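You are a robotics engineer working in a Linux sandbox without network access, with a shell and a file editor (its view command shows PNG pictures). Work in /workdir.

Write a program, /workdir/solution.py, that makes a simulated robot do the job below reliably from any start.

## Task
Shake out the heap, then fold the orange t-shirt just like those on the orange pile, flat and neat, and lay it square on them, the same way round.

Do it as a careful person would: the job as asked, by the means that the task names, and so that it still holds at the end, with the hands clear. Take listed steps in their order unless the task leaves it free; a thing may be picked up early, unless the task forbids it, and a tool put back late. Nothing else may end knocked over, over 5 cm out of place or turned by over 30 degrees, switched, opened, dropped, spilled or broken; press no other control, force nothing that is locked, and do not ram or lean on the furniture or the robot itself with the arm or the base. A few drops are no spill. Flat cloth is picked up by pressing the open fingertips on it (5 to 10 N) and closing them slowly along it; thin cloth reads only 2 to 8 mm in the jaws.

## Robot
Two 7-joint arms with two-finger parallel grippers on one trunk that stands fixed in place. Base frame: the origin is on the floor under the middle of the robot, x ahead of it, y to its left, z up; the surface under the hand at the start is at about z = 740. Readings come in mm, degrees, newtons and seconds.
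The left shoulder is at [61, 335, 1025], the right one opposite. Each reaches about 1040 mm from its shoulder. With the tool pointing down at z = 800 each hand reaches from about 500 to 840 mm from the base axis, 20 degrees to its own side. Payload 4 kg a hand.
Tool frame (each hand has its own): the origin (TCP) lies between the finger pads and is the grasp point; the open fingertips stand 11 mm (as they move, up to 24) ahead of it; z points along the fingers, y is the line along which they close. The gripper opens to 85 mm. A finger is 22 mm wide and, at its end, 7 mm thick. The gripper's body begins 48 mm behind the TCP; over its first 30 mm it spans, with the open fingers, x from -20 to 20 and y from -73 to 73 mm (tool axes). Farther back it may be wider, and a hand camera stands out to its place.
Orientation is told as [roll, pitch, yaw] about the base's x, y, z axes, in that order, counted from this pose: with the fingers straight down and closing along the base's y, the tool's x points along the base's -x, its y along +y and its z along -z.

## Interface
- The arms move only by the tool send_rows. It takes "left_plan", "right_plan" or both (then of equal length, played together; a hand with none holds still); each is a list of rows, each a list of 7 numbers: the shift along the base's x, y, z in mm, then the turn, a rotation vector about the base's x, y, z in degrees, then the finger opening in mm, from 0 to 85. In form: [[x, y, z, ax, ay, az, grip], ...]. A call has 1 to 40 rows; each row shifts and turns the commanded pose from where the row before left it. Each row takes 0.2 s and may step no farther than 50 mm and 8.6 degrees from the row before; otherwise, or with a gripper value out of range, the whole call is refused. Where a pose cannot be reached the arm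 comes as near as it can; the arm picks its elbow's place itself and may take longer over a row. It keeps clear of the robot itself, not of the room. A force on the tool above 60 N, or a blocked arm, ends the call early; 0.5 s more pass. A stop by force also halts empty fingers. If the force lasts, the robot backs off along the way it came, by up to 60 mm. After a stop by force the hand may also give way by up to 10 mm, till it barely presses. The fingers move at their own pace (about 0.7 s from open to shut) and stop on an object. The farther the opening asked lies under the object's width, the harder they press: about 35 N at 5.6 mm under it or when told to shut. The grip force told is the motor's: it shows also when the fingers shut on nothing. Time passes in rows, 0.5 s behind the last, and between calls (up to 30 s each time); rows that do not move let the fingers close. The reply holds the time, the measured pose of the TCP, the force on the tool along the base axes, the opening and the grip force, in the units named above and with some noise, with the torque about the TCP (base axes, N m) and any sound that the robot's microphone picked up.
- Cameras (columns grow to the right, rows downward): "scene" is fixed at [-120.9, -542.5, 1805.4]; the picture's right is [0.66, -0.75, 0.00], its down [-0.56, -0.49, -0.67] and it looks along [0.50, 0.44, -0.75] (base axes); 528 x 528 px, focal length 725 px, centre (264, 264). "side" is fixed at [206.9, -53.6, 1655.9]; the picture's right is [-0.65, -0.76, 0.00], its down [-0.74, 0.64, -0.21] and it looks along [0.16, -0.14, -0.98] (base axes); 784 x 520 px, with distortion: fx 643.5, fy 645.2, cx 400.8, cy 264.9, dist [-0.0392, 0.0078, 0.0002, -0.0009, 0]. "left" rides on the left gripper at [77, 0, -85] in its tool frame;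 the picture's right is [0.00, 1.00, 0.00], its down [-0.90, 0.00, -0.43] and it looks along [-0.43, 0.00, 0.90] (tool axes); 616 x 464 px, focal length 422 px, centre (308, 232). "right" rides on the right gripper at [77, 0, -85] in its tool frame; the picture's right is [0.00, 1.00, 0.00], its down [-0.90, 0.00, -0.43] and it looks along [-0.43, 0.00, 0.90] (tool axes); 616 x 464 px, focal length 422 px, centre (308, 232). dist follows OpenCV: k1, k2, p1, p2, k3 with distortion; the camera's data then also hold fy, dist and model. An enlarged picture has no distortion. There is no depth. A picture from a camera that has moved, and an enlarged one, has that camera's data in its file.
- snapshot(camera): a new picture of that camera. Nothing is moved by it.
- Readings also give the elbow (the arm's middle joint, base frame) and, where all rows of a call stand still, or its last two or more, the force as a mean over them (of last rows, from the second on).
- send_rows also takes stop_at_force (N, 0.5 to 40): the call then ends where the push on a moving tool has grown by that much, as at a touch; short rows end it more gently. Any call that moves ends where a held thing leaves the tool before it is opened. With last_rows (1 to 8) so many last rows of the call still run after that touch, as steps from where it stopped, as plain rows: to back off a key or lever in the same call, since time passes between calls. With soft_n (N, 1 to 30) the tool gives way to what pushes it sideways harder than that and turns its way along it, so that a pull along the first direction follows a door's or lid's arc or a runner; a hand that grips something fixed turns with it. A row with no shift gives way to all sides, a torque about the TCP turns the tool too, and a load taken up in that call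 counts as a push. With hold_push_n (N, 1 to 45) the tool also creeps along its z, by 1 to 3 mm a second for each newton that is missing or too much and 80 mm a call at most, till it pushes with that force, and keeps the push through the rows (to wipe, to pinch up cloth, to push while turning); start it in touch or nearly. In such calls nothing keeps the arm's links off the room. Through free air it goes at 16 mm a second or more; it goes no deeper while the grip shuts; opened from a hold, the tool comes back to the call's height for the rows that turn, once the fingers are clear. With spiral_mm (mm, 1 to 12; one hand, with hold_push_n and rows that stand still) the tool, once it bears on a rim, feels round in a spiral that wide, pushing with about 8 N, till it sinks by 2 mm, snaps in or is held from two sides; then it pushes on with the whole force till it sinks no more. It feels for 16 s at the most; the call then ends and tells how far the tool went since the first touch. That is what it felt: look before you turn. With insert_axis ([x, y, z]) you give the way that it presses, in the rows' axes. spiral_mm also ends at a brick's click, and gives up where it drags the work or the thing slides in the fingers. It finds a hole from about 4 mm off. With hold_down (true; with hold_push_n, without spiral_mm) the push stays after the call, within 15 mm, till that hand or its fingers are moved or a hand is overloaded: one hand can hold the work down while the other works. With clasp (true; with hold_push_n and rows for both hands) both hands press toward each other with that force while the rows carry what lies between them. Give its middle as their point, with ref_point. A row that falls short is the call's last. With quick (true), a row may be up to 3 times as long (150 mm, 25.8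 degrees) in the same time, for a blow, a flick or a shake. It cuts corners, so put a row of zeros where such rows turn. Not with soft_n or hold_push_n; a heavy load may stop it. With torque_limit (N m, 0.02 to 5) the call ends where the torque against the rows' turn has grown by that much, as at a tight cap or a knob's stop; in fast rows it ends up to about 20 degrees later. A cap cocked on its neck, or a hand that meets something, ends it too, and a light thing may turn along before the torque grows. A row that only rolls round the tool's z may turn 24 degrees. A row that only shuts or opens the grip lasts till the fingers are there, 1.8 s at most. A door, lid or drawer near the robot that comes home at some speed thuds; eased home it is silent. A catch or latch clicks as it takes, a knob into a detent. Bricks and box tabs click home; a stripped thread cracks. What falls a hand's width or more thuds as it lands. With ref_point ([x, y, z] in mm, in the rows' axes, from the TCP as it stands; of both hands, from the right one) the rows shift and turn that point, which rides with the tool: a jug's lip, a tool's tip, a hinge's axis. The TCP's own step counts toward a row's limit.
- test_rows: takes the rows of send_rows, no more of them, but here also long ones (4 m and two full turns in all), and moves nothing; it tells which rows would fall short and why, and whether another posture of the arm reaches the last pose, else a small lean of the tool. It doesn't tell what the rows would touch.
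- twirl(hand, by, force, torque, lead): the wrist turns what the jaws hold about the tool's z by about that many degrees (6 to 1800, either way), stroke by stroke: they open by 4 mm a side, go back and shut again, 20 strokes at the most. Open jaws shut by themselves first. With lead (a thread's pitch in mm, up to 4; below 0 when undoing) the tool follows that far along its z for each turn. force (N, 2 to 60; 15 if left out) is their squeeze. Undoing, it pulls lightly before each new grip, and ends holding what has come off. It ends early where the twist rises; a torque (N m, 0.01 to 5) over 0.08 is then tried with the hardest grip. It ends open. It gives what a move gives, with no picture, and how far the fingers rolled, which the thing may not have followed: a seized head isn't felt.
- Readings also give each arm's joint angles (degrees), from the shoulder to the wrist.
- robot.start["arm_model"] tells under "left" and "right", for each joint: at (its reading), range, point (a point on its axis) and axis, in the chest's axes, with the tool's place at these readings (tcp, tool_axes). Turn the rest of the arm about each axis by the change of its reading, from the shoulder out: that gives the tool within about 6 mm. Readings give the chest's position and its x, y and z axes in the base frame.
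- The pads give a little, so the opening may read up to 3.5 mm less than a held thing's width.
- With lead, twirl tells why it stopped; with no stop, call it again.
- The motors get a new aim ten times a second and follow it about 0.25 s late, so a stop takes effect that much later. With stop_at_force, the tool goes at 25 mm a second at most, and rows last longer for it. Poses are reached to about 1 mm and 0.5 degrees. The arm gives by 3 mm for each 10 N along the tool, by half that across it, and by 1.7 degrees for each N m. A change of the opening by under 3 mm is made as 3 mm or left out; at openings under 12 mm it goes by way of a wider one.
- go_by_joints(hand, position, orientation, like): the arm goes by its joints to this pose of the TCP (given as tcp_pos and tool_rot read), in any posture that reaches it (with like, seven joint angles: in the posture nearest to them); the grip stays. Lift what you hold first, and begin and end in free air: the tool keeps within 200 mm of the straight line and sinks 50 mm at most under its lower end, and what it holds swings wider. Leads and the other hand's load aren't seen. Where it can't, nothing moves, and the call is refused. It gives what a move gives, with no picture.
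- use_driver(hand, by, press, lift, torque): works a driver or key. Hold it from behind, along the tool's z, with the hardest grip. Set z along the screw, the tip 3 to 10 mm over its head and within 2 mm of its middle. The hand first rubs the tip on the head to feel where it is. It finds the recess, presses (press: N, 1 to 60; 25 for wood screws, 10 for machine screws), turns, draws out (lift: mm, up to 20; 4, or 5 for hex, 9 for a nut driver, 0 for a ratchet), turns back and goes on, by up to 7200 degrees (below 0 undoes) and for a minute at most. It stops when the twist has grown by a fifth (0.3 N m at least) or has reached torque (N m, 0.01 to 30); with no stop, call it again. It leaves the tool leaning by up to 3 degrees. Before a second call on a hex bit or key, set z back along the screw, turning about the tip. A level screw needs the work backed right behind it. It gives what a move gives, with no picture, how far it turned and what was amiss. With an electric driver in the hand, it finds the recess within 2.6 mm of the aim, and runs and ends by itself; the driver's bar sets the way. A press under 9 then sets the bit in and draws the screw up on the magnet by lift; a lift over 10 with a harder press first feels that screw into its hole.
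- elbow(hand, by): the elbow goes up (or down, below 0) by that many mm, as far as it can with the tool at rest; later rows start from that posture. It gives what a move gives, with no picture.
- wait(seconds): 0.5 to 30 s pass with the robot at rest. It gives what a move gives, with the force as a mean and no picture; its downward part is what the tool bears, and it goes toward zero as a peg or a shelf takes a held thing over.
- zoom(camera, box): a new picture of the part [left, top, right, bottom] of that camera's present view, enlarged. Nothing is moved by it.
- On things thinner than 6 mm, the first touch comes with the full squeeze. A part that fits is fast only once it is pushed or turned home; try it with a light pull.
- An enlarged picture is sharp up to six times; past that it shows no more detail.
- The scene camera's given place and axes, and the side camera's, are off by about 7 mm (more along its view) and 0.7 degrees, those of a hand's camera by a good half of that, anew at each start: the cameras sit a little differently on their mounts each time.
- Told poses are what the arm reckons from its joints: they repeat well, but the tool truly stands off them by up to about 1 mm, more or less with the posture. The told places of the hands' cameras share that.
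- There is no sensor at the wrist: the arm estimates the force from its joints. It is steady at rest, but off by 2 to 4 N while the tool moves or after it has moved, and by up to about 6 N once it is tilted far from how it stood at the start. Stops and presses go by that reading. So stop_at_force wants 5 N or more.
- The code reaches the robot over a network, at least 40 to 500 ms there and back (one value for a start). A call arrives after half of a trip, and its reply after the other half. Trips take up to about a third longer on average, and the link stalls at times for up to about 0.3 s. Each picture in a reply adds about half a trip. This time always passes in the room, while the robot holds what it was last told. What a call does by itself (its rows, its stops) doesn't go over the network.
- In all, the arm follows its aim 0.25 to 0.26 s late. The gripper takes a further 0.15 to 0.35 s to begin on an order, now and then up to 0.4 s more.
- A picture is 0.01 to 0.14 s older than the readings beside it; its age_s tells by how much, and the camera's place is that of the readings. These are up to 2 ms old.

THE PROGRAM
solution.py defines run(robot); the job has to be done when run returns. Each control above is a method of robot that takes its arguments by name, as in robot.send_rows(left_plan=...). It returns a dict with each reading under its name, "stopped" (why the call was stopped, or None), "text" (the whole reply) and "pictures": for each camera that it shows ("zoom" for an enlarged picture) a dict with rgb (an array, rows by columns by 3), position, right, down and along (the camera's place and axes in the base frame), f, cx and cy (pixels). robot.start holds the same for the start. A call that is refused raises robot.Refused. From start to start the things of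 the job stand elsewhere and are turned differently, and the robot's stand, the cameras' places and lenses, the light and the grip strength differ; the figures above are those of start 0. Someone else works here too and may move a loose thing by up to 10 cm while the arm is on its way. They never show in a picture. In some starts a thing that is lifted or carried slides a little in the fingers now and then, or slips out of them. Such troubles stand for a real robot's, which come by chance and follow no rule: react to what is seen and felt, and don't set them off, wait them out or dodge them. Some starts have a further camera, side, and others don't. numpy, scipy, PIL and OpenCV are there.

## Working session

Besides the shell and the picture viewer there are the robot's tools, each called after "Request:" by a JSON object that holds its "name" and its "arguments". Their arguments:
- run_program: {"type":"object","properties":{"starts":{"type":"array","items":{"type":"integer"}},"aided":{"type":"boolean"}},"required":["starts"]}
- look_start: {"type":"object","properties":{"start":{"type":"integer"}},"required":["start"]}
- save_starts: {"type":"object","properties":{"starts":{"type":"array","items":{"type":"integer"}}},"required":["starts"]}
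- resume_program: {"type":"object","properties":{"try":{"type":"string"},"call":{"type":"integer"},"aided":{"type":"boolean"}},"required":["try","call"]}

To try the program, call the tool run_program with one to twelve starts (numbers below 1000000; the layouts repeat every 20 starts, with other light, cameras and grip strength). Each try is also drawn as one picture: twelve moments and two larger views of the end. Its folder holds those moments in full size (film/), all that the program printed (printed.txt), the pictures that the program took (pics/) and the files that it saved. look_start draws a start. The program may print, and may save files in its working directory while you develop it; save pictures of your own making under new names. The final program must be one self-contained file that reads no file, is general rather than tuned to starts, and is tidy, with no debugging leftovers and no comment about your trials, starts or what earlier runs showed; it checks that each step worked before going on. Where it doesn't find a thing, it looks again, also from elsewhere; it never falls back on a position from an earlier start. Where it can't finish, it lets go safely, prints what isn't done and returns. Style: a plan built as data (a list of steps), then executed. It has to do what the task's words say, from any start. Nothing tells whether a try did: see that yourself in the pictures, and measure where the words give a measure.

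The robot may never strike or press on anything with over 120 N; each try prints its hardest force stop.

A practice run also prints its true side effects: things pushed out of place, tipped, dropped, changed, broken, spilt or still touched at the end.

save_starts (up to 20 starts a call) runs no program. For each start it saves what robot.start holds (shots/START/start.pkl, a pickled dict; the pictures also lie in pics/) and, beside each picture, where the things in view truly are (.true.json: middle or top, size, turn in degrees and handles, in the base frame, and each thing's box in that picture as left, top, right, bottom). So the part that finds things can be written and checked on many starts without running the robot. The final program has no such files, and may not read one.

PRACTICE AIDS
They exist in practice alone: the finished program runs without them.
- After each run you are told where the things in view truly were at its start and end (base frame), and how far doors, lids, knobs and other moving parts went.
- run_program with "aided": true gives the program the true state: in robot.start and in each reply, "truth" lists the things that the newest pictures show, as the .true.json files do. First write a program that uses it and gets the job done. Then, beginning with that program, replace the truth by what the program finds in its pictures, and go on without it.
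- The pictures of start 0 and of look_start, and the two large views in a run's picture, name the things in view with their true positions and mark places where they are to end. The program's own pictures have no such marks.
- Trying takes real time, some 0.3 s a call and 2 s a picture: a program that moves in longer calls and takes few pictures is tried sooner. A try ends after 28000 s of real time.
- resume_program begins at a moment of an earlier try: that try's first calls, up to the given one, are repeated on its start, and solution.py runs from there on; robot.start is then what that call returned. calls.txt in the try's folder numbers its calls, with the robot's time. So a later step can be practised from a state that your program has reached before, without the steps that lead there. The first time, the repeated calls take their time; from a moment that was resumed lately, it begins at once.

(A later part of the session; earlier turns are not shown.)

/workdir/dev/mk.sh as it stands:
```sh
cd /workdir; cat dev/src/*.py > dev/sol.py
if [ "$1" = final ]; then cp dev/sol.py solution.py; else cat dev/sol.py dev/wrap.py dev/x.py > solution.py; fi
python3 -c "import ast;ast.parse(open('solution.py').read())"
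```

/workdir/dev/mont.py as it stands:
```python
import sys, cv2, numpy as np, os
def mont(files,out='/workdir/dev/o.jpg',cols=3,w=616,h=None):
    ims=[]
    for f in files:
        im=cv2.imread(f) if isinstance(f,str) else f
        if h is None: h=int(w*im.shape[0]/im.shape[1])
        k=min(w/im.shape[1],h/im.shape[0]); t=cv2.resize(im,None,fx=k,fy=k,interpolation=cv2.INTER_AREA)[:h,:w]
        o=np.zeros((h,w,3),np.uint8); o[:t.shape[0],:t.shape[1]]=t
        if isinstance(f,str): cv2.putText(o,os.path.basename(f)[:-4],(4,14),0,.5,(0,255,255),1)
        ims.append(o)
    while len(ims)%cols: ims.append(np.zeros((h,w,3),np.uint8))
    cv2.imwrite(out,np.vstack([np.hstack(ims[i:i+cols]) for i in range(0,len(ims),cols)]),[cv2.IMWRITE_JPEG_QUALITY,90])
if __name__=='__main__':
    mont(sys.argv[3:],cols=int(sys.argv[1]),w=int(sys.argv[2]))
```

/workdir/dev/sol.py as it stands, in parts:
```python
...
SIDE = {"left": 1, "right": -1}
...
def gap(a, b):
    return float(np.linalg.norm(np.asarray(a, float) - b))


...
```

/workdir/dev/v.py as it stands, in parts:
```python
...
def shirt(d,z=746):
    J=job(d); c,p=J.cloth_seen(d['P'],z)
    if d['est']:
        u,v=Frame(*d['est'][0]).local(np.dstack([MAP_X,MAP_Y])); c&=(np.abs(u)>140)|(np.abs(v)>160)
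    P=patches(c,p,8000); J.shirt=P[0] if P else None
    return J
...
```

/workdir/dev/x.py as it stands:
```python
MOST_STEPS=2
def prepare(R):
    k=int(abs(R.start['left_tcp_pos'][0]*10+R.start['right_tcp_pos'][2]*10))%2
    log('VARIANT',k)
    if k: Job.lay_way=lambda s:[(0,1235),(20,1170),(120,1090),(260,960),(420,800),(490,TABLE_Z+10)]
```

```bash
cd /workdir; cat dev/src/a_head.py dev/src/b_vision.py dev/src/c_pattern.py
```

```text
"""Shake out a heaped t-shirt, fold it like those on the pile, and lay it on them.

Lengths are in mm and angles in degrees, in the robot's base frame.
"""
from collections import namedtuple

import cv2
import numpy as np
from scipy.spatial.transform import Rotation

TABLE_Z = 740.0
HANDS = ("left", "right")
SIDE = {"left": 1, "right": -1}


class Setback(Exception):
    """A step did not work; the plan goes on from that step's fallback."""


# ---------------------------------------------------------------- geometry

def unit(v):
    v = np.asarray(v, float)
    return v / max(np.linalg.norm(v), 1e-9)


def heading(v):
    return float(np.degrees(np.arctan2(v[1], v[0])))


def toward(angle):
    return np.array([np.cos(np.radians(angle)), np.sin(np.radians(angle))])


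def left_of(v):
    return np.array([-v[1], v[0]])


def wrap(angle):
    return (angle + 180) % 360 - 180


def gap(a, b):
    return float(np.linalg.norm(np.asarray(a, float) - b))


class Frame(namedtuple("Frame", "origin axis")):
    """A place on the table: u counts to the right of the axis, v along it."""

    def world(self, u, v):
        return self.origin - left_of(self.axis) * u + self.axis * v

    def local(self, points):
        offset = np.asarray(points, float) - self.origin
        return -offset @ left_of(self.axis), offset @ self.axis


# ---------------------------------------------------------------- pictures

MAP_CORNER = np.array([150.0, -900.0])      # top views have one cell per mm
MAP_X, MAP_Y = np.meshgrid(MAP_CORNER[0] + np.arange(730.0),
                           MAP_CORNER[1] + np.arange(1350.0), indexing="ij")


def top_view(picture, z):
    """The picture as a map of the level plane at height z; black where unseen."""
    offset = np.dstack([MAP_X, MAP_Y, np.full(MAP_X.shape, z)]) - picture["position"]
    depth = np.maximum(offset @ picture["along"], 1.0)
    col = offset @ picture["right"] / depth * picture["f"] + picture["cx"] - 0.5
    row = offset @ picture["down"] / depth * picture["f"] + picture["cy"] - 0.5
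    smooth = cv2.GaussianBlur(picture["rgb"].astype(np.float32), (0, 0), 0.7)
    return cv2.remap(smooth, col.astype(np.float32), row.astype(np.float32), cv2.INTER_LINEAR)


def disc(size):
    return cv2.getStructuringElement(cv2.MORPH_ELLIPSE, (size, size))


def morph(mask, operation, size):
    return cv2.morphologyEx(mask.astype(np.uint8), operation, disc(size)) > 0


def cloth_in(view):
    """Masks of the orange cloth with its print, and of the print alone."""
    red, green, blue = np.moveaxis(view + 3, 2, 0)
    orange = morph((red > 1.45 * green) & (red > 2.0 * blue), cv2.MORPH_OPEN, 3)
    if not orange.any():
        return orange, orange
    pale = (red > 0.88 * green) & (blue > 2.2 * np.median(blue[orange]))
    pale &= (red > 0.7 * np.median(red[orange])) & morph(orange, cv2.MORPH_CLOSE, 31)
    return morph(orange | pale, cv2.MORPH_CLOSE, 5), morph(pale, cv2.MORPH_OPEN, 3)


def signed_distance(mask):
    inside = mask.astype(np.uint8)
    return (cv2.distanceTransform(1 - inside, cv2.DIST_L2, 5)
            - cv2.distanceTransform(inside, cv2.DIST_L2, 5))


def look_up(field, corner, a, b):
    rows = np.clip(np.rint(a - corner[0]), 0, field.shape[0] - 1).astype(int)
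    cols = np.clip(np.rint(b - corner[1]), 0, field.shape[1] - 1).astype(int)
    return field[rows, cols]


class Patch:
    """One connected piece of cloth in a top view."""

    def __init__(self, contour, pale):
        self.mask = cv2.fillPoly(np.zeros(pale.shape, np.uint8), [contour], 1) > 0
        self.outline = contour[:, 0, ::-1] + MAP_CORNER
        self.points = np.argwhere(self.mask) + MAP_CORNER
        self.printed = np.argwhere(self.mask & pale) + MAP_CORNER
        self.area = len(self.points)
        self.centre = self.points.mean(axis=0)
        self.distance = signed_distance(self.mask)
        self.hull = cv2.convexHull(self.outline.astype(np.float32))[:, 0].astype(float)

    def outside(self, x, y):
        """How far points lie outside the patch; below zero inside."""
        return look_up(self.distance, MAP_CORNER, x, y)

    def nearest_edge(self, point):
        return self.outline[np.argmin(np.linalg.norm(self.outline - point, axis=1))]

    def inward(self, point, radius=35):
        """The direction that leads from a point of the outline into the cloth."""
        near = self.points[np.linalg.norm(self.points - point, axis=1) < radius]
        return unit(near.mean(axis=0) - point)

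    def farthest_pair(self):
        spans = np.linalg.norm(self.hull[:, None] - self.hull, axis=2)
        return self.hull[list(np.unravel_index(spans.argmax(), spans.shape))]


def patches(cloth, pale, least=2500):
    """The pieces of cloth in a mask, largest first."""
    contours = cv2.findContours(cloth.astype(np.uint8), cv2.RETR_EXTERNAL, cv2.CHAIN_APPROX_NONE)[0]
    large = [c for c in contours if cv2.contourArea(c) >= least]
    return [Patch(c, pale) for c in sorted(large, key=cv2.contourArea, reverse=True)]


# ---------------------------------------------------------------- the shirt's pattern

# Half of a flat t-shirt: u from the middle line, v from the hem.
HEM_CORNER = (175, 0)
ARMPIT = (175, 292)
CUFF_LOW = (207, 280)
CUFF_TOP = (275, 362)
SHOULDER = (149, 435)
COLLAR_TIP = (52, 474)
NAPE = (25, 455)
CHEST = (0, 328)


def pattern_fields():
    half = np.array([HEM_CORNER, ARMPIT, CUFF_LOW, CUFF_TOP, SHOULDER, COLLAR_TIP, NAPE], float)
    ring = np.vstack([half, half[::-1] * [-1, 1], half[:1]])
    along = np.r_[0, np.cumsum(np.linalg.norm(np.diff(ring, axis=0), axis=1))]
    steps = np.linspace(0, along[-1], 90, endpoint=False)
    edge = np.column_stack([np.interp(steps, along, ring[:, k]) for k in (0, 1)])
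    corner = np.array([-400.0, -120.0])
    mask = cv2.fillPoly(np.zeros((800, 720), np.uint8), [(ring - corner)[:, ::-1].astype(np.int32)], 1)
    return edge, corner, signed_distance(mask)


PATTERN_EDGE, PATTERN_CORNER, PATTERN_DISTANCE = pattern_fields()
PATTERN_MIDDLE = 260.0


class Drapes:
    """Guesses of how the shirt lies: flat but for one straight fold.

    A row holds the place of the pattern's middle, the heading of its collar,
    and the fold line: the heading of its normal and its offset from that place.
    """

    def __init__(self, rows):
        self.rows = np.atleast_2d(rows)
        self.x, self.y, turn, normal, self.offset = self.rows.T[:, :, None]
        self.ax, self.ay = np.cos(np.radians(turn)), np.sin(np.radians(turn))
        self.nx, self.ny = np.cos(np.radians(normal)), np.sin(np.radians(normal))

    def beyond(self, x, y):
        return (x - self.x) * self.nx + (y - self.y) * self.ny - self.offset

    def spread(self, u, v):
        v = v - PATTERN_MIDDLE
        return self.x + u * self.ay + v * self.ax, self.y - u * self.ax + v * self.ay

    def folded(self, u, v):
        x, y = self.spread(u, v)
        over = 2 * np.maximum(self.beyond(x, y), 0)
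        return x - over * self.nx, y - over * self.ny

    def off_pattern(self, x, y):
        dx, dy = x - self.x, y - self.y
        return look_up(PATTERN_DISTANCE, PATTERN_CORNER, dx * self.ay - dy * self.ax,
                       dx * self.ax + dy * self.ay + PATTERN_MIDDLE)

    def off_mirror(self, x, y):
        over = 2 * self.beyond(x, y)
        return self.off_pattern(x - over * self.nx, y - over * self.ny)

    def misfit(self, patch, cap):
        """Mean distance between the guessed outline and the one that is seen."""
        x, y = patch.outline[::max(len(patch.outline) // 130, 1)].T
        miss = np.maximum(self.beyond(x, y), np.minimum(self.off_pattern(x, y), self.off_mirror(x, y)))
        spill = np.maximum(patch.outside(*self.folded(*PATTERN_EDGE.T)), 0)
        return np.minimum(np.abs(miss), cap).mean(axis=1) + np.minimum(spill, cap).mean(axis=1)


def refine(rows, cost_of, scale, rounds=30, brood=30):
    """Improve each guess by a random search with shrinking steps."""
    random = np.random.default_rng(0)
    for size in np.geomspace(1, 0.06, rounds):
        steps = random.normal(size=(len(rows), brood, 5)) * scale * size
        steps[:, 0] = 0
        tried = rows[:, None] + steps
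        cost = cost_of(Drapes(tried.reshape(-1, 5))).reshape(len(rows), brood)
        rows = tried[np.arange(len(rows)), cost.argmin(axis=1)]
    return rows, cost.min(axis=1)


def first_guesses(patch):
    """Each long side of the hull as the fold, with the pattern at every turn."""
    corners = cv2.approxPolyDP(patch.hull.astype(np.float32), 8, True)[:, 0].astype(float)
    rows = []
    for a, b in zip(corners, np.roll(corners, -1, axis=0)):
        if gap(a, b) < 120:
            continue
        along = unit(b - a)
        normal = left_of(along) * np.sign((a - patch.centre) @ left_of(along))
        seen_along, seen_across = patch.hull @ along, patch.hull @ normal
        for turn in range(0, 360, 5):
            edge = np.vstack(Drapes([0, 0, turn, 0, 0]).spread(*PATTERN_EDGE.T)).T
            slide = (seen_along.min() + seen_along.max() - (edge @ along).min() - (edge @ along).max()) / 2
            rise = seen_across.min() - (edge @ normal).min()
            rows.append([*(along * slide + normal * rise), turn, heading(normal), seen_across.max() - rise])
    return np.array(rows)


class Lie:
    """The best guess of how a patch of cloth lies, and its mean error."""

    def __init__(self, patch):
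        self.patch = patch
        rows = first_guesses(patch)
        if len(rows) == 0:
            rows = np.array([[*patch.centre, 0, 0, 0]])
        rows = rows[np.argsort(Drapes(rows).misfit(patch, 40))[:24]]
        rows, cost = refine(rows, lambda drapes: drapes.misfit(patch, 25), [12, 12, 4, 3, 12])
        self.drape, self.error = Drapes(rows[cost.argmin()]), float(cost.min())

    def place(self, u, v):
        return np.ravel(self.drape.folded(u, v))

    def clearance(self, u, v):
        """How far a point of the pattern lies from the other part of the fold."""
        x, y = self.drape.spread(u, v)
        return float(self.drape.off_mirror(x, y)[0, 0])


    def is_bare(self, u, v):
        """Whether a point of the pattern shows at the outline with no other layer there."""
        return self.clearance(u, v) > 12 and abs(self.patch.outside(*self.place(u, v))) < 35

    def shoulders_free(self):
        return self.error < 11 and all(self.is_bare(side * 135, 432) for side in (1, -1))


def flat_frame(patch):
    """The frame of an unfolded shirt, from the middle of its hem, and the mean error; sleeves may droop."""
    def frame_of(row):
        return Frame(row[:2] - toward(row[2]) * PATTERN_MIDDLE, toward(row[2]))

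    rows = np.array([[*patch.centre, turn, 0, 5000] for turn in range(0, 360, 10)], float)
    rows = rows[np.argsort(Drapes(rows).misfit(patch, 40))[:6]]
    rows, cost = refine(rows, lambda drapes: drapes.misfit(patch, 40), [12, 12, 4, 0, 0], 15)
    rough = rows[cost.argmin()]
    u, v = frame_of(rough).local(patch.outline)
    body = patch.outline[(np.abs(u) < 130) | (v < 250)][::5]
    rows, cost = refine(np.tile(rough, (6, 1)),
                        lambda drapes: np.minimum(np.abs(drapes.off_pattern(*body.T)), 15).mean(axis=1),
                        [10, 10, 3, 0, 0])
    return frame_of(rows[cost.argmin()]), float(cost.min())


class Profile:
    """A patch measured in a frame."""

    def __init__(self, patch, frame):
        self.patch, self.frame = patch, frame
        self.u, self.v = frame.local(patch.outline)

    def side(self, side, v, band=6):
        """How far the cloth reaches from the axis to one side, at v."""
        near = np.abs(self.v - v) <= band
        return float((side * self.u[near]).max()) if near.any() else 0.0

    def end(self, end, u, band=6):
        """The v of the far (1) or near (-1) end of the cloth, at u."""
        near = np.abs(self.u - u) <= band
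        return end * float((end * self.v[near]).max()) if near.any() else np.nan

    def along_outline(self, start, length, side):
        """Walk a length along the outline from a point, away from the axis; the point reached and its inward normal."""
        ring = self.patch.outline[::4]
        first = int(np.argmin(np.linalg.norm(ring - start, axis=1)))
        ring = np.roll(ring, -first, axis=0)
        if side * self.frame.local(ring[8])[0] < side * self.frame.local(ring[-8])[0]:
            ring = np.roll(ring[::-1], 1, axis=0)
        walked = np.cumsum(np.linalg.norm(np.diff(ring, axis=0), axis=1))
        point = ring[np.searchsorted(walked, length) + 1]
        return point, self.patch.inward(point, 25)
```

```bash
cd /workdir; cat dev/src/d_arms.py
```

```text
# ---------------------------------------------------------------- the arms

DOWN = np.diag([-1.0, 1.0, -1.0])
TIP = 22.0                  # shut fingertips stand this far ahead of the TCP
WRIST_TO_TIP, UPPER_ARM, FOREARM = 332.0, 421.0, 314.0
HOME_YAW = 110.0
HOME_JOINTS = [-25, 15, 0, 100, 0, 65, 100]

# Where fingertips are to be, and how the hand is turned about the vertical.
Spot = namedtuple("Spot", "point z yaw")
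# A pinch ends at point. With a sweep direction, one finger stands still there
# and the other comes in from that side; without, both close in evenly.
Pinch = namedtuple("Pinch", "point yaw sweep", defaults=(np.zeros(2),))


def orientation(roll, pitch, yaw):
    return Rotation.from_euler("xyz", [roll, pitch, yaw], degrees=True).as_matrix() @ DOWN


def shoulder_of(hand):
    return np.array([60.0, SIDE[hand] * 335.0, 1025.0])


def lean_for(hand, tip):
    """The least outward lean that suits reach and wrist, and keeps under the wall shelf."""
    offset = tip - shoulder_of(hand)
    radius = np.hypot(*offset[:2])
    lean = np.radians(np.arange(-30.0, 86.0))
    out = radius - WRIST_TO_TIP * np.sin(lean)
    up = offset[2] + WRIST_TO_TIP * np.cos(lean)
    span = np.hypot(out, up)
    at_wrist = np.clip((span ** 2 + FOREARM ** 2 - UPPER_ARM ** 2) / (2 * span * FOREARM), -1, 1)
    bend = np.degrees(np.arctan2(up, out) - np.arccos(at_wrist) - lean) + 90
    trouble = np.maximum(span - 712, 0) + np.maximum(260 - span, 0) + 5 * np.maximum(bend - 108, 0)
    trouble += np.maximum(np.minimum(out * offset[0] / radius - 430, up - 185), 0)
    return lean[np.argmin(trouble + 1e-3 * np.abs(lean))]


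def pose_for(hand, spot):
    """TCP and tool axes that put the fingertips at a spot."""
    tip = np.array([*spot.point, spot.z], float)
    outward = unit([*(tip - shoulder_of(hand))[:2], 0])
    tilt = Rotation.from_rotvec(np.cross(outward, [0, 0, 1]) * lean_for(hand, tip))
    axes = tilt.as_matrix() @ orientation(0, 0, spot.yaw)
    return tip - TIP * axes[:, 2], axes


def yaw_closing_along(hand, direction):
    """Of the two yaws that close the fingers along a direction, the one nearer to home."""
    yaw = heading(direction) - 90
    return yaw + 180 * round((SIDE[hand] * (HOME_YAW + 10) - yaw) / 180)


class Arms:
    def __init__(self, robot):
        self.robot = robot
        self.now = robot.start
        self.grip = {h: 85.0 if self.opening(h) > 20 else 0.0 for h in HANDS}

    def position(self, hand):
        return np.array(self.now[hand + "_tcp_pos"], float)

    def axes(self, hand):
        return orientation(*self.now[hand + "_tool_rot"])

    def opening(self, hand):
        return self.now[hand + "_grip_width"]

    def holds(self, hand):
        return self.grip[hand] == 0 and self.opening(hand) > 0.8

    def spot(self, hand):
        axes = self.axes(hand)
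        tip = self.position(hand) + TIP * axes[:, 2]
        x, y, z, w = Rotation.from_matrix(axes @ DOWN).as_quat()
        yaw = SIDE[hand] * 150 + wrap(np.degrees(2 * np.arctan2(z, w)) - SIDE[hand] * 150)
        return Spot(tip[:2], tip[2], yaw)

    def send(self, plans, **options):
        self.now = self.robot.send_rows(**{h + "_plan": rows for h, rows in plans.items()}, **options)
        if self.now["stopped"] and "stop_at_force" not in options:
            raise Setback(self.now["stopped"].split(";")[0])

    def move(self, poses, step=45.0, **options):
        """Go through a list of {hand: (TCP, axes)}; the hands keep pace with each other."""
        at = {h: (self.position(h), self.axes(h)) for h in poses[0]}
        plans = {h: [] for h in at}
        for goal in poses:
            legs = {h: np.r_[goal[h][0] - at[h][0],
                             Rotation.from_matrix(goal[h][1] @ at[h][1].T).as_rotvec(degrees=True)] for h in at}
            count = int(np.ceil(max(max(np.linalg.norm(d[:3]) / step, np.linalg.norm(d[3:]) / 8, 0.1)
                                    for d in legs.values())))
            for h, leg in legs.items():
                plans[h] += [[*map(float, leg / count), self.grip[h]]] * count
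            at = goal
        for first in range(0, len(next(iter(plans.values()))), 40):
            self.send({h: rows[first:first + 40] for h, rows in plans.items()}, **options)
        return max(gap(self.position(h), at[h][0]) for h in at)

    def travel(self, way, step=45.0, within=25.0):
        """Take the fingertips through a list of {hand: Spot}, leaning as the arms need."""
        at = {h: self.spot(h) for h in way[0]}
        poses = []
        for goal in way:
            legs = {h: (np.r_[at[h].point, at[h][1:]], np.r_[goal[h].point, goal[h][1:]]) for h in at}
            count = int(np.ceil(max(max(gap(a[:3], b[:3]) / (2.95 * step), abs(a[3] - b[3]) / 31, 0.1)
                                    for a, b in legs.values())))
            for share in np.arange(1, count + 1) / count:
                between = {h: a + (b - a) * share for h, (a, b) in legs.items()}
                poses.append({h: pose_for(h, Spot(p[:2], p[2], p[3])) for h, p in between.items()})
            at = goal
        if self.move(poses, step) > within:
            raise Setback("a hand fell short of its aim")

    def raised(self, hands, by):
        return {h: self.spot(h)._replace(z=self.spot(h).z + by) for h in hands}

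    def set_grip(self, hands, width):
        self.grip.update({h: float(width) for h in hands})
        self.send({h: [[0, 0, 0, 0, 0, 0, float(width)]] for h in hands})

    @staticmethod
    def home_spot(hand):
        return Spot(np.array([400.0, SIDE[hand] * 500.0]), 1000.0, SIDE[hand] * HOME_YAW)

    def unwind(self, hand):
        """Go home by the joints if the arm has drifted into an awkward posture."""
        bends = np.array(self.now[hand + "_joint angles"]) - HOME_JOINTS
        position, axes = pose_for(hand, self.home_spot(hand))
        if np.abs(bends).max() < 45 and gap(self.position(hand), position) < 20:
            return
        turn = Rotation.from_matrix(axes @ DOWN).as_euler("xyz", degrees=True)
        try:
            self.now = self.robot.go_by_joints(hand=hand, position=position.tolist(),
                                               orientation=turn.tolist(), like=HOME_JOINTS)
        except self.robot.Refused:
            pass

    def go_home(self, hands=HANDS):
        self.grip.update({h: 85.0 for h in hands})
        above = {h: self.spot(h)._replace(z=max(self.spot(h).z, 900)) for h in hands}
        self.travel([above, {h: self.home_spot(h) for h in hands}], within=np.inf)
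        for hand in hands:
            self.unwind(hand)

    def pinch(self, pinches, width=32.0, push=7.0, floor=TABLE_Z):
        """Press the open fingertips on the cloth and close them along it."""
        self.grip.update({h: width for h in pinches})
        run_up = {h: p.sweep * (width / 2 - 2) for h, p in pinches.items()}
        over = [{h: Spot(p.point + run_up[h] + [0, SIDE[h] * aside], floor + height, p.yaw)
                 for h, p in pinches.items()} for aside, height in ((40, 170), (0, 80), (0, 24))]
        self.travel(over, within=8)
        self.move([{h: (self.position(h) - [0, 0, 35], self.axes(h)) for h in pinches}], 5, stop_at_force=6)
        plans = {h: [[0, 0, 0, 0, 0, 0, width]]
                 + [[*map(float, -run_up[h] / 3), 0, 0, 0, 0, width * left / 3] for left in (2, 1, 0)]
                 + [[0] * 7] for h in pinches}
        self.grip.update({h: 0.0 for h in pinches})
        self.send(plans, hold_push_n=push)
        if not all(self.holds(h) for h in pinches):
            self.let_go(pinches)
            raise Setback("the fingers shut on nothing")

    def let_go(self, hands, width=30.0):
        self.set_grip(hands, width)
        self.move([{h: (self.position(h) - 45 * self.axes(h)[:, 2] + [0, 0, lift], self.axes(h))
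                    for h in hands} for lift in (10, 80)], 25)

    def shake(self, hands, across, times=2):
        """Quick strokes up and down, then to and fro along a level direction."""
        bob, sway = np.array([0, 0, 75.0]), np.r_[across, 0] * 55
        strokes = [-bob, bob] * times + [sway, -2 * sway, 2 * sway, -sway] + [0 * bob] * 3
        self.send({h: [[*map(float, s), 0, 0, 0, 0] for s in strokes] for h in hands}, quick=True)
        if not all(self.holds(h) for h in hands):
            raise Setback("the shirt slipped out of the fingers")

    def look_down(self, hand, point, height):
        """Top-view pictures from above a point, with the fingers open and shut so that they hide nothing."""
        axes = orientation(0, 25, 180)
        goal = np.array([point[0] - 34, point[1], TABLE_Z + height - 110])
        self.grip[hand] = 85.0
        start = self.spot(hand)
        self.travel([{hand: Spot((start.point + goal[:2]) / 2, max(start.z, goal[2] - 120), SIDE[hand] * 150)}],
                    within=np.inf)
        self.move([{hand: (goal, axes)}])
        pictures = [self.robot.snapshot(camera=hand)["pictures"][hand]]
        self.set_grip([hand], 0)
        return pictures + [self.robot.snapshot(camera=hand)["pictures"][hand]]
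```

```bash
cd /workdir; cat dev/src/e_job.py; cat dev/v.py
```

```text
# ---------------------------------------------------------------- the job

X, Y = np.eye(2)
FOLDED_SIZE = np.array([215.0, 244.0])      # rough width and length of a folded shirt
PILE_TOP = TABLE_Z + 40
WORK_X = 490.0
SHOULDER_HOLD = 152.0                       # u of the two points the shirt is spread from

Pile = namedtuple("Pile", "frame size patch")


def box_of(patch):
    """Frame and size of the smallest rectangle round a patch; the axis is along one side."""
    centre, size, turn = cv2.minAreaRect(patch.hull.astype(np.float32))
    return Frame(np.array(centre), toward(turn + 90)), np.array(size)


def pair_at(centre, turn, span, z, yaws=(HOME_YAW, -HOME_YAW)):
    """Both hands a span apart; at turn 0 the left one is on the left."""
    return {h: Spot(np.asarray(centre) + SIDE[h] * toward(turn + 90) * span / 2, z, yaw + turn)
            for h, yaw in zip(HANDS, yaws)}


def hands_for(points):
    """Two points in the order left, right, and the turn of that pair."""
    left, right = sorted(points, key=lambda p: -p[1])
    return left, right, wrap(heading(left - right) - 90)


class Job:
    def __init__(self, robot):
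        self.arms = Arms(robot)
        self.random = np.random.default_rng(1)
        self.table_left = None      # y of the table's free edge
        self.pile = None
        self.shirt = None           # the shirt as last seen
        self.frame = None           # its frame while it is being folded
        self.let_go_at = None       # where one hand last laid it down
        self.last_hold = None

    @property
    def middle(self):
        """The middle of the free part of the table."""
        return np.array([WORK_X, self.table_left - 300])

    # ------------------------------------------------------------ looking

    def cloth_seen(self, pictures, z):
        on_table = (MAP_Y < self.table_left + 6) & (MAP_X > 185) & (MAP_X < 848)
        masks = [cloth_in(top_view(p, z) * on_table[..., None]) for p in pictures]
        return np.any([m[0] for m in masks], axis=0), np.any([m[1] for m in masks], axis=0)

    def find_table(self):
        for y in (-20, 180):
            pictures = self.arms.look_down("left", (WORK_X, y), 640)
            view = top_view(pictures[0], TABLE_Z)[(MAP_X[:, 0] > 420) & (MAP_X[:, 0] < 800)]
            green = (view[..., 1] > 1.12 * view[..., 0] + 2).mean(axis=0) > 0.35
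            seen = (view.max(axis=2) > 0).mean(axis=0) > 0.9
            if green.any() and MAP_Y[0, green].max() < MAP_Y[0, seen].max() - 20:
                self.table_left = float(MAP_Y[0, green].max())
                return
        raise Setback("the table's edge is not in view")

    def pile_in(self, pictures):
        for patch in patches(*self.cloth_seen(pictures, PILE_TOP - 8)):
            frame, size = box_of(patch)
            if np.abs(np.sort(size) - FOLDED_SIZE - 10).max() > 40 or patch.area < 0.85 * size.prod():
                continue
            if len(patch.printed) < 500:
                continue
            to_collar = frame.origin - patch.printed.mean(axis=0)
            quarter = round(wrap(heading(to_collar) - heading(frame.axis)) / 90)
            axis = toward(heading(frame.axis) + 90 * quarter)
            return Pile(Frame(frame.origin, axis), size[::-1] if quarter % 2 else size, patch)
        return None

    def find_pile(self):
        """Find the pile from high up, then measure it from straight above."""
        places = [(450, self.table_left - 740), (560, self.table_left - 640), (380, self.table_left - 820)]
        if self.pile:
            places.insert(0, self.pile.frame.origin)
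        for place in places:
            rough = self.pile_in(self.arms.look_down("right", place, 470))
            if rough and gap(rough.frame.origin, place) > 25:
                rough = self.pile_in(self.arms.look_down("right", rough.frame.origin, 470)) or rough
            if rough:
                self.pile = rough
                break
        self.arms.go_home(["right"])
        if not rough:
            raise Setback("the pile is not in view")

    def look(self, z=TABLE_Z + 6):
        """Find the shirt on the free part of the table."""
        for shift in (0, -150):
            pictures = self.arms.look_down("left", self.middle + [0, shift], 640)
            cloth, pale = self.cloth_seen(pictures, z)
            found = patches(cloth & (self.pile.patch.distance > 28), pale, 8000)
            if found:
                self.shirt = found[0]
                self.arms.grip["left"] = 85.0
                self.arms.travel([{"left": Spot(self.middle + [-60, 250], 1020, 130)}], within=np.inf)
                return self.shirt
        self.arms.go_home(["left"])
        raise Setback("the shirt is not in view")

    def survey(self):
        for hand in HANDS:
            self.arms.unwind(hand)
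        self.find_table()
        self.arms.go_home(["left"])
        self.find_pile()
        self.look(TABLE_Z + 25)

    # ------------------------------------------------------------ shaking out

    def trail(self, hand):
        """Shake the shirt from one hand and lay it out in a line, its lowest point first."""
        yaw = SIDE[hand] * HOME_YAW
        start = self.middle + [-165, -SIDE[hand] * 195]
        end = self.middle + [205, SIDE[hand] * 215]
        over = self.middle - [60, 0]
        self.arms.travel([self.arms.raised([hand], 70), {hand: Spot(over, 1150, yaw)}, {hand: Spot(over, 1360, yaw)}])
        self.arms.shake([hand], X)
        self.arms.travel([{hand: Spot(start, 1350, yaw)}, {hand: Spot(end, TABLE_Z + 25, yaw)}])
        self.arms.let_go([hand], 50)
        self.let_go_at = end

    def hang_from(self, corner):
        near_left = gap(corner, shoulder_of("left")[:2]) < 790
        hand = "left" if near_left else "right"
        if hand == "right":
            self.arms.go_home(["left"])
        inward = self.shirt.inward(corner)
        self.arms.pinch({hand: Pinch(corner + 20 * inward, yaw_closing_along(hand, left_of(inward)))}, 40)
        self.trail(hand)

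    def spread_from(self, corners):
        """Shake the shirt between both hands and lay it down away from the robot."""
        left, right, turn = hands_for([c + 20 * self.shirt.inward(c) for c in corners])
        span = gap(left, right)
        self.arms.pinch({"left": Pinch(left, 90 + turn), "right": Pinch(right, turn - 90)}, 40)

        def at(x, z):
            return pair_at([x, self.middle[1]], 0, span, z, (90, -90))

        self.arms.travel([self.arms.raised(HANDS, 70), at(450, 1080), at(430, 1225)])
        self.arms.shake(HANDS, X)
        self.arms.travel([at(340, 1220), at(440, 1050), at(620, 840), at(715, TABLE_Z + 20)])
        self.arms.let_go(HANDS, 45)

    def shake_out(self):
        """One more lift and shake, by the best holds that show."""
        shirt, lie = self.shirt, Lie(self.shirt)
        trailed_to, self.let_go_at = self.let_go_at, None
        ends = shirt.farthest_pair()
        corners = {(side, name): shirt.nearest_edge(lie.place(side * u, v))
                   for side in (1, -1) for name, (u, v) in (("hem", HEM_CORNER), ("cuff", CUFF_TOP))
                   if lie.error < 11 and lie.is_bare(side * u, v)}
        diagonals = [(corners[side, "hem"], corners[-side, "cuff"]) for side in (1, -1)
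                     if (side, "hem") in corners and (-side, "cuff") in corners]
        diagonals = [pair for pair in diagonals if gap(*pair) > 480]
        repeated, self.last_hold = self.last_hold == "two", "two"
        if diagonals and not (repeated and self.random.random() < 0.3):
            self.spread_from(diagonals[0])
        elif gap(*ends) > 490 and not repeated:
            self.spread_from(ends)
        else:
            self.last_hold = "one"
            if trailed_to is not None:
                corner = shirt.hull[np.argmax(np.linalg.norm(shirt.hull - trailed_to, axis=1))]
            else:
                choices = list(corners.values()) or list(ends)
                corner = choices[self.random.integers(len(choices))]
            self.hang_from(corner)
        self.arms.go_home()
        self.look()

    def shoulders_show(self):
        if not Lie(self.shirt).shoulders_free():
            return "the shoulders do not lie free yet"

    # ------------------------------------------------------------ laying flat

    def shoulder_holds(self):
        """Two points just inside the shoulders, the way to the collar, and whether the print faces up."""
        frame, error = flat_frame(self.shirt)
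        place = frame.world if error < 7.5 and self.shirt.area > 145000 else Lie(self.shirt).place
        edges = [self.shirt.nearest_edge(place(side * (SHOULDER_HOLD + 7), 430)) for side in (1, -1)]
        up = left_of(unit(edges[0] - edges[1]))
        up *= np.sign(up @ (place(0, 450) - place(0, 400)))
        chest = np.linalg.norm(self.shirt.printed - place(*CHEST), axis=1) < 55
        return [p + 18 * self.shirt.inward(p, 25) for p in edges], up, chest.sum() > 250

    def lay_flat(self):
        """Hang the shirt from its shoulders, and draw it over the table's edge, front down."""
        holds, up, print_up = self.shoulder_holds()
        left, right, turn = hands_for(holds)
        front = -up if print_up else up
        end_turn = -90 if front @ toward(turn) > 0 else 90
        span = gap(left, right)
        self.arms.pinch({"left": Pinch(left, HOME_YAW + turn), "right": Pinch(right, turn - HOME_YAW)}, 30)

        def at(inside, z):
            return pair_at([WORK_X, self.table_left - inside], end_turn, span, z)

        halfway = pair_at(self.middle + [0, 50], (turn + end_turn) / 2, span, 1080)
        self.arms.travel([self.arms.raised(HANDS, 70), halfway, at(220, 1245)])
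        self.arms.shake(HANDS, Y)
        self.arms.travel([at(*p) for p in self.lay_way()], 48)
        self.arms.let_go(HANDS, 28)
        self.arms.go_home()
        self.last_hold = self.let_go_at = None
        self.look()

    def lay_way(self):
        return [(-45, 1210), (-45, 1105), (60, 1080), (250, 930), (420, 795), (490, TABLE_Z + 10)]

    def lies_flat(self):
        self.frame, error = flat_frame(self.shirt)
        shape = Profile(self.shirt, self.frame)
        if error > 7.5:
            return "it does not lie spread"
        if len(self.shirt.printed) > 200:
            return "the print faces up"
        if abs(wrap(heading(self.frame.axis) + 90)) > 20:
            return "it lies askew"
        hem = [shape.end(-1, u) for u in range(-110, 111, 22)]
        top = [shape.end(1, side * 52, 12) for side in (1, -1)]
        if not (np.ptp(hem) < 22 and min(top) - np.median(hem) > 452):
            return "the hem or the collar is turned under"
        for side in (1, -1):
            if min(shape.side(side, v) for v in range(30, 400, 20)) < 140:
                return "a side is turned under"
            if max(shape.side(side, v) for v in range(270, 400, 10)) < 200:
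                return "a sleeve is hidden"

    # ------------------------------------------------------------ folding

    def fold_over(self, pinches, goals, z):
        """Pinch, carry in an arch to the goals, and let go there."""
        self.arms.pinch(pinches)
        way = []
        for angle in np.linspace(0, np.pi, 7)[1:]:
            way.append({h: Spot(p.point + (goals[h] - p.point) * (1 - np.cos(angle)) / 2,
                                TABLE_Z + 4 + 0.29 * gap(goals[h], p.point) * np.sin(angle)
                                + (z - TABLE_Z - 4) * min(angle, 1), p.yaw) for h, p in pinches.items()})
        self.arms.travel(way, 25)
        self.arms.let_go(pinches, 28)
        self.arms.go_home()

    def fold_side(self, side):
        """Fold one side with its sleeve onto the back."""
        frame, shape = self.frame, Profile(self.shirt, self.frame)
        outward = -left_of(frame.axis) * side
        line = FOLDED_SIZE[0] / 2
        hem_v = shape.end(-1, side * 125) + 25
        hem_u = shape.side(side, hem_v) - 24
        on_sleeve, inward = shape.along_outline(frame.world(side * SHOULDER[0], SHOULDER[1]), 122, side)
        pinches = {"left": Pinch(frame.world(side * hem_u, hem_v), yaw_closing_along("left", outward), outward),
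                   "right": Pinch(on_sleeve + 22 * inward, yaw_closing_along("right", outward), outward)}
        goals = {"left": frame.world(side * (2 * line - hem_u), hem_v),
                 "right": frame.world(side * (2 * line - 244), 355)}
        self.fold_over(pinches, goals, TABLE_Z + 18)
        self.look(TABLE_Z + 8)

    def side_is_straight(self, side):
        shape = Profile(self.shirt, self.frame)
        reach = np.array([shape.side(side, v) for v in range(25, 430, 15)])
        if reach.max() > FOLDED_SIZE[0] / 2 + 17 or reach.min() < FOLDED_SIZE[0] / 2 - 22:
            return "the fold is not straight"

    def square_frame(self, first, last):
        """Set the frame midway between the two long edges, as they run from v = first to last."""
        shape = Profile(self.shirt, self.frame)
        along = np.arange(first, last, 10.0)
        slope, offset = np.polyfit(along, [(shape.side(1, v) - shape.side(-1, v)) / 2 for v in along], 1)
        origin = self.frame.world(offset, 0)
        self.frame = Frame(origin, unit(self.frame.world(offset + slope, 1) - origin))
        return Profile(self.shirt, self.frame)

    def across_pair(self, v, half_span, sweep):
        """Pinches on both sides of the axis, the left hand nearer to the robot."""
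        near, far = sorted((self.frame.world(side * half_span, v[side]) for side in (1, -1)), key=lambda p: p[0])
        turn = wrap(heading(near - far) - 90)
        return {"left": Pinch(near, 90 + turn, sweep), "right": Pinch(far, turn - 270, sweep)}

    def fold_in_half(self):
        """Fold the hem up to just under the collar's tips."""
        shape = self.square_frame(30, 420)
        top = np.mean([shape.end(1, side * 52, 12) for side in (1, -1)])
        pinches = self.across_pair({side: shape.end(-1, side * 80) + 28 for side in (1, -1)}, 80, -self.frame.axis)
        goals = {h: self.frame.world(self.frame.local(p.point)[0], top - 42) for h, p in pinches.items()}
        self.fold_over(pinches, goals, TABLE_Z + 26)
        self.look(TABLE_Z + 15)

    def is_neat(self):
        size = np.sort(box_of(self.shirt)[1])
        if np.abs(size - FOLDED_SIZE).max() > 22 or self.shirt.area < 0.86 * size.prod():
            return "the folded shirt measures %.0f by %.0f" % tuple(size)

    # ------------------------------------------------------------ stacking

    def stack(self):
        """Carry the shirt by its fold and lay it on the pile, collar first."""
        self.find_pile()
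        shape = Profile(self.shirt, self.frame)
        shape = self.square_frame(shape.v.min() + 20, shape.v.max() - 50)
        fold = {side: shape.end(-1, side * 80) for side in (1, -1)}
        length = shape.v.max() - np.mean(list(fold.values()))
        pinches = self.across_pair({side: v + 28 for side, v in fold.items()}, 80, -self.frame.axis)
        self.arms.pinch(pinches, 45, 8)
        centre = (pinches["left"].point + pinches["right"].point) / 2
        turn, pile, hang = pinches["left"].yaw - 90, self.pile.frame, length - 30

        def at(place, angle, z):
            return pair_at(place, angle, 160, z, (90, -270))

        def over_pile(v, z):
            return at(pile.world(0, v), heading(pile.axis), PILE_TOP + z)

        held = 28 - length / 2
        self.arms.travel([at(centre + self.frame.axis * 15, turn, TABLE_Z + 95),
                          at(centre + self.frame.axis * 90, turn, TABLE_Z + 215),
                          at(centre + self.frame.axis * 130, turn, TABLE_Z + 310),
                          over_pile(held + hang + 5, hang + 60)], 32)
        self.arms.travel([over_pile(held + (hang + 5) * left, 12 + hang * up)
                          for left, up in ((0.98, 1.1), (0.75, 0.95), (0.4, 0.62), (0.12, 0.25), (0, 0.02))], 22)
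        self.arms.let_go(HANDS, 45)
        self.arms.go_home()

    def lies_on_pile(self):
        pictures = self.arms.look_down("right", self.pile.frame.origin, 470)
        self.arms.go_home(["right"])

    # ------------------------------------------------------------ after a setback

    def put_down(self):
        """Lay whatever is held on the free part of the table, and take the hands away."""
        arms = self.arms
        holding = [h for h in HANDS if arms.holds(h)]
        if len(holding) == 2:
            shift = self.middle - (arms.spot("left").point + arms.spot("right").point) / 2
            arms.travel([{h: arms.spot(h)._replace(point=arms.spot(h).point + shift, z=z) for h in HANDS}
                         for z in (max(arms.spot("left").z, 950), TABLE_Z + 60)], within=np.inf)
            arms.let_go(HANDS, 50)
        elif holding:
            hand, other = holding[0], HANDS[holding[0] == "left"]
            arms.grip[other] = 85.0
            arms.travel([arms.raised(HANDS, 50),
                         {hand: Spot(self.middle, 1150, SIDE[hand] * HOME_YAW), other: arms.home_spot(other)}],
                        within=np.inf)
            self.trail(hand)
            self.last_hold = "one"
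        arms.go_home()

    def recover(self):
        for _ in range(3):
            try:
                self.put_down()
                if self.pile:
                    self.look()
                return
            except (Setback, self.arms.robot.Refused) as trouble:
                print("  while recovering:", trouble)


# ---------------------------------------------------------------- the plan

# A check tells what is amiss, or nothing. If a step fails, the plan goes back to its fallback.
Step = namedtuple("Step", "name action check fallback args", defaults=((),))

PLAN = [
    Step("survey", Job.survey, None, "survey"),
    Step("shake out", Job.shake_out, Job.shoulders_show, "shake out"),
    Step("lay flat", Job.lay_flat, Job.lies_flat, "shake out"),
    Step("fold far side", Job.fold_side, Job.side_is_straight, "shake out", (-1,)),
    Step("fold near side", Job.fold_side, Job.side_is_straight, "shake out", (1,)),
    Step("fold in half", Job.fold_in_half, Job.is_neat, "shake out"),
    Step("stack", Job.stack, Job.lies_on_pile, "shake out"),
]
MOST_STEPS = 60


def run(robot):
    job = Job(robot)
    names = [step.name for step in PLAN]
    index = 0
    for _ in range(MOST_STEPS):
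        step = PLAN[index]
        try:
            step.action(job, *step.args)
            amiss = step.check and step.check(job, *step.args)
        except (Setback, robot.Refused) as trouble:
            amiss = str(trouble)
            job.recover()
        print(f"{step.name}: {amiss or 'done'}")
        index = names.index(step.fallback) if amiss else index + 1
        if amiss and names[index] == "shake out" and not job.shoulders_show():
            index += 1
        if index == len(PLAN):
            return
    print("Not done:", ", ".join(names[index:]))
import sys,glob,pickle,re; sys.path.insert(0,'/workdir/dev')
from mont import mont
exec(open('/workdir/dev/sol.py').read())
np.set_printoptions(precision=1,suppress=True)
def px(p): return int(round(p[1]-MAP_CORNER[1])),int(round(p[0]-MAP_CORNER[0]))
def load(f):
    d=pickle.load(open(f,'rb'))
    for p in d['P']: p['rgb']=cv2.imdecode(p['png'],1)
    return d
def job(d):
    J=Job.__new__(Job); J.table_left=d['yl']; J.frame=d['frame'] and Frame(*d['frame']); J.random=np.random.default_rng(1); return J
def pile_frame(d):
    t=d['pile']; return Frame(np.array(t['centre'][:2]),toward(t['yaw']+90))
def shirt(d,z=746):
    J=job(d); c,p=J.cloth_seen(d['P'],z)
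    if d['est']:
        u,v=Frame(*d['est'][0]).local(np.dstack([MAP_X,MAP_Y])); c&=(np.abs(u)>140)|(np.abs(v)>160)
    P=patches(c,p,8000); J.shirt=P[0] if P else None
    return J
def merged(d,z=746):
    a,b=[top_view(p,z) for p in d['P'][:2]]
    q=d['P'][0]; m=np.zeros(q['rgb'].shape,'u1'); m[285:,:165]=255; m[285:,435:]=255
    k=top_view({**q,'rgb':m},z)>100
    return np.where(k,b,a)
def tile(f,fit=True,txt=None):
    d=load(f)
    if d['hand']=='right':
        z=795 if 'lies' in d['name'] else 780
        o=np.ascontiguousarray(merged(d,z).clip(0,255).astype('u1')[:,:,::-1])
        if d['pile']:
            F=pile_frame(d); cv2.polylines(o,[np.array([px(F.world(a*107.5,b*122)) for a,b in((1,1),(1,-1),(-1,-1),(-1,1))])],True,(255,255,0),1); c=F.origin
        else: c=np.array(d['P'][0]['position'][:2])
        if d['truth']:
            for p in d['truth']['corners']: cv2.circle(o,px(p),3,(255,0,0),-1)
        o=np.pad(o,((200,200),(200,200),(0,0))); a,b=px(c)
        o=cv2.resize(o[b:b+400,a:a+400][::-1,::-1],(640,640))
    else:
        o=np.ascontiguousarray(merged(d).clip(0,255).astype('u1')[:,:,::-1]); yc=(d['yl'] or 300)-300; extra=''
        if fit and d['yl'] and d['name']=='shake_out':
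            J=shirt(d)
            if J.shirt:
                L=Lie(J.shirt); extra=f' {L.error:.1f}'
                if L.error<14: cv2.polylines(o,[np.array([px(p) for p in np.vstack(L.drape.folded(*PATTERN_EDGE.T)).T])],True,(255,255,255),2)
        if d['truth']:
            for p,c in zip(d['truth']['own_corners']+[d['truth']['neck']],[(255,0,0)]*2+[(0,255,0)]*2+[(255,0,255)]): cv2.circle(o,px(p),6,c,-1)
        o=np.ascontiguousarray(o[30:670,px((0,yc-320))[0]:px((0,yc+320))[0]][::-1,::-1])
        d['name']+=extra
    o=np.ascontiguousarray(o)
    cv2.putText(o,txt or f"{re.search(r'start(\d+)',f)[1]}:{re.search(r'/L(\d+)',f)[1]} {d['name']}",(8,630),0,1.2,(255,255,255),3)
    return o
def runs(r): return sorted(glob.glob(f'/workdir/runs/{r}_start*'),key=lambda s:int(s.split('start')[1]))
if __name__=='__main__':
    r,pat,cols=sys.argv[1],sys.argv[2],int(sys.argv[3]); rows=len(sys.argv)>4
    T=[]
    for d in runs(r):
        t=[tile(f) for f in sorted(glob.glob(d+'/L*.pkl')) if re.search(pat,f)]
        if rows: t=(t+[np.zeros((640,640,3),'u1')]*cols)[:cols]
        T+=t
    mont(T,cols=cols,w=min(640,1920//cols))
```

```bash
cd /workdir; python3 - <<'E'
import re
p='dev/src/e_job.py'; s=open(p).read()
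s=s.replace("start = self.middle + [-165, -SIDE[hand] * 195]\n        end = self.middle + [205, SIDE[hand] * 215]","start = self.middle + [-165, -SIDE[hand] * 205]\n        end = self.middle + [200, SIDE[hand] * 180]")
s=s.replace("""                choices = list(corners.values()) or list(ends)
                corner = choices[self.random.integers(len(choices))]""","""                choices = list(corners.values()) or [max(shirt.hull, key=lambda p: gap(p, shirt.centre))]
                corner = choices[self.random.integers(len(choices))]""")
s=s.replace("for shift in (0, -150):","for shift in (40, -120):")
open(p,'w').write(s)
E
sed -i 's/MOST_STEPS=2/MOST_STEPS=12/' dev/x.py; bash dev/mk.sh; python3 -c "exec(open('dev/sol.py').read())"
```

```text
(no output)
```

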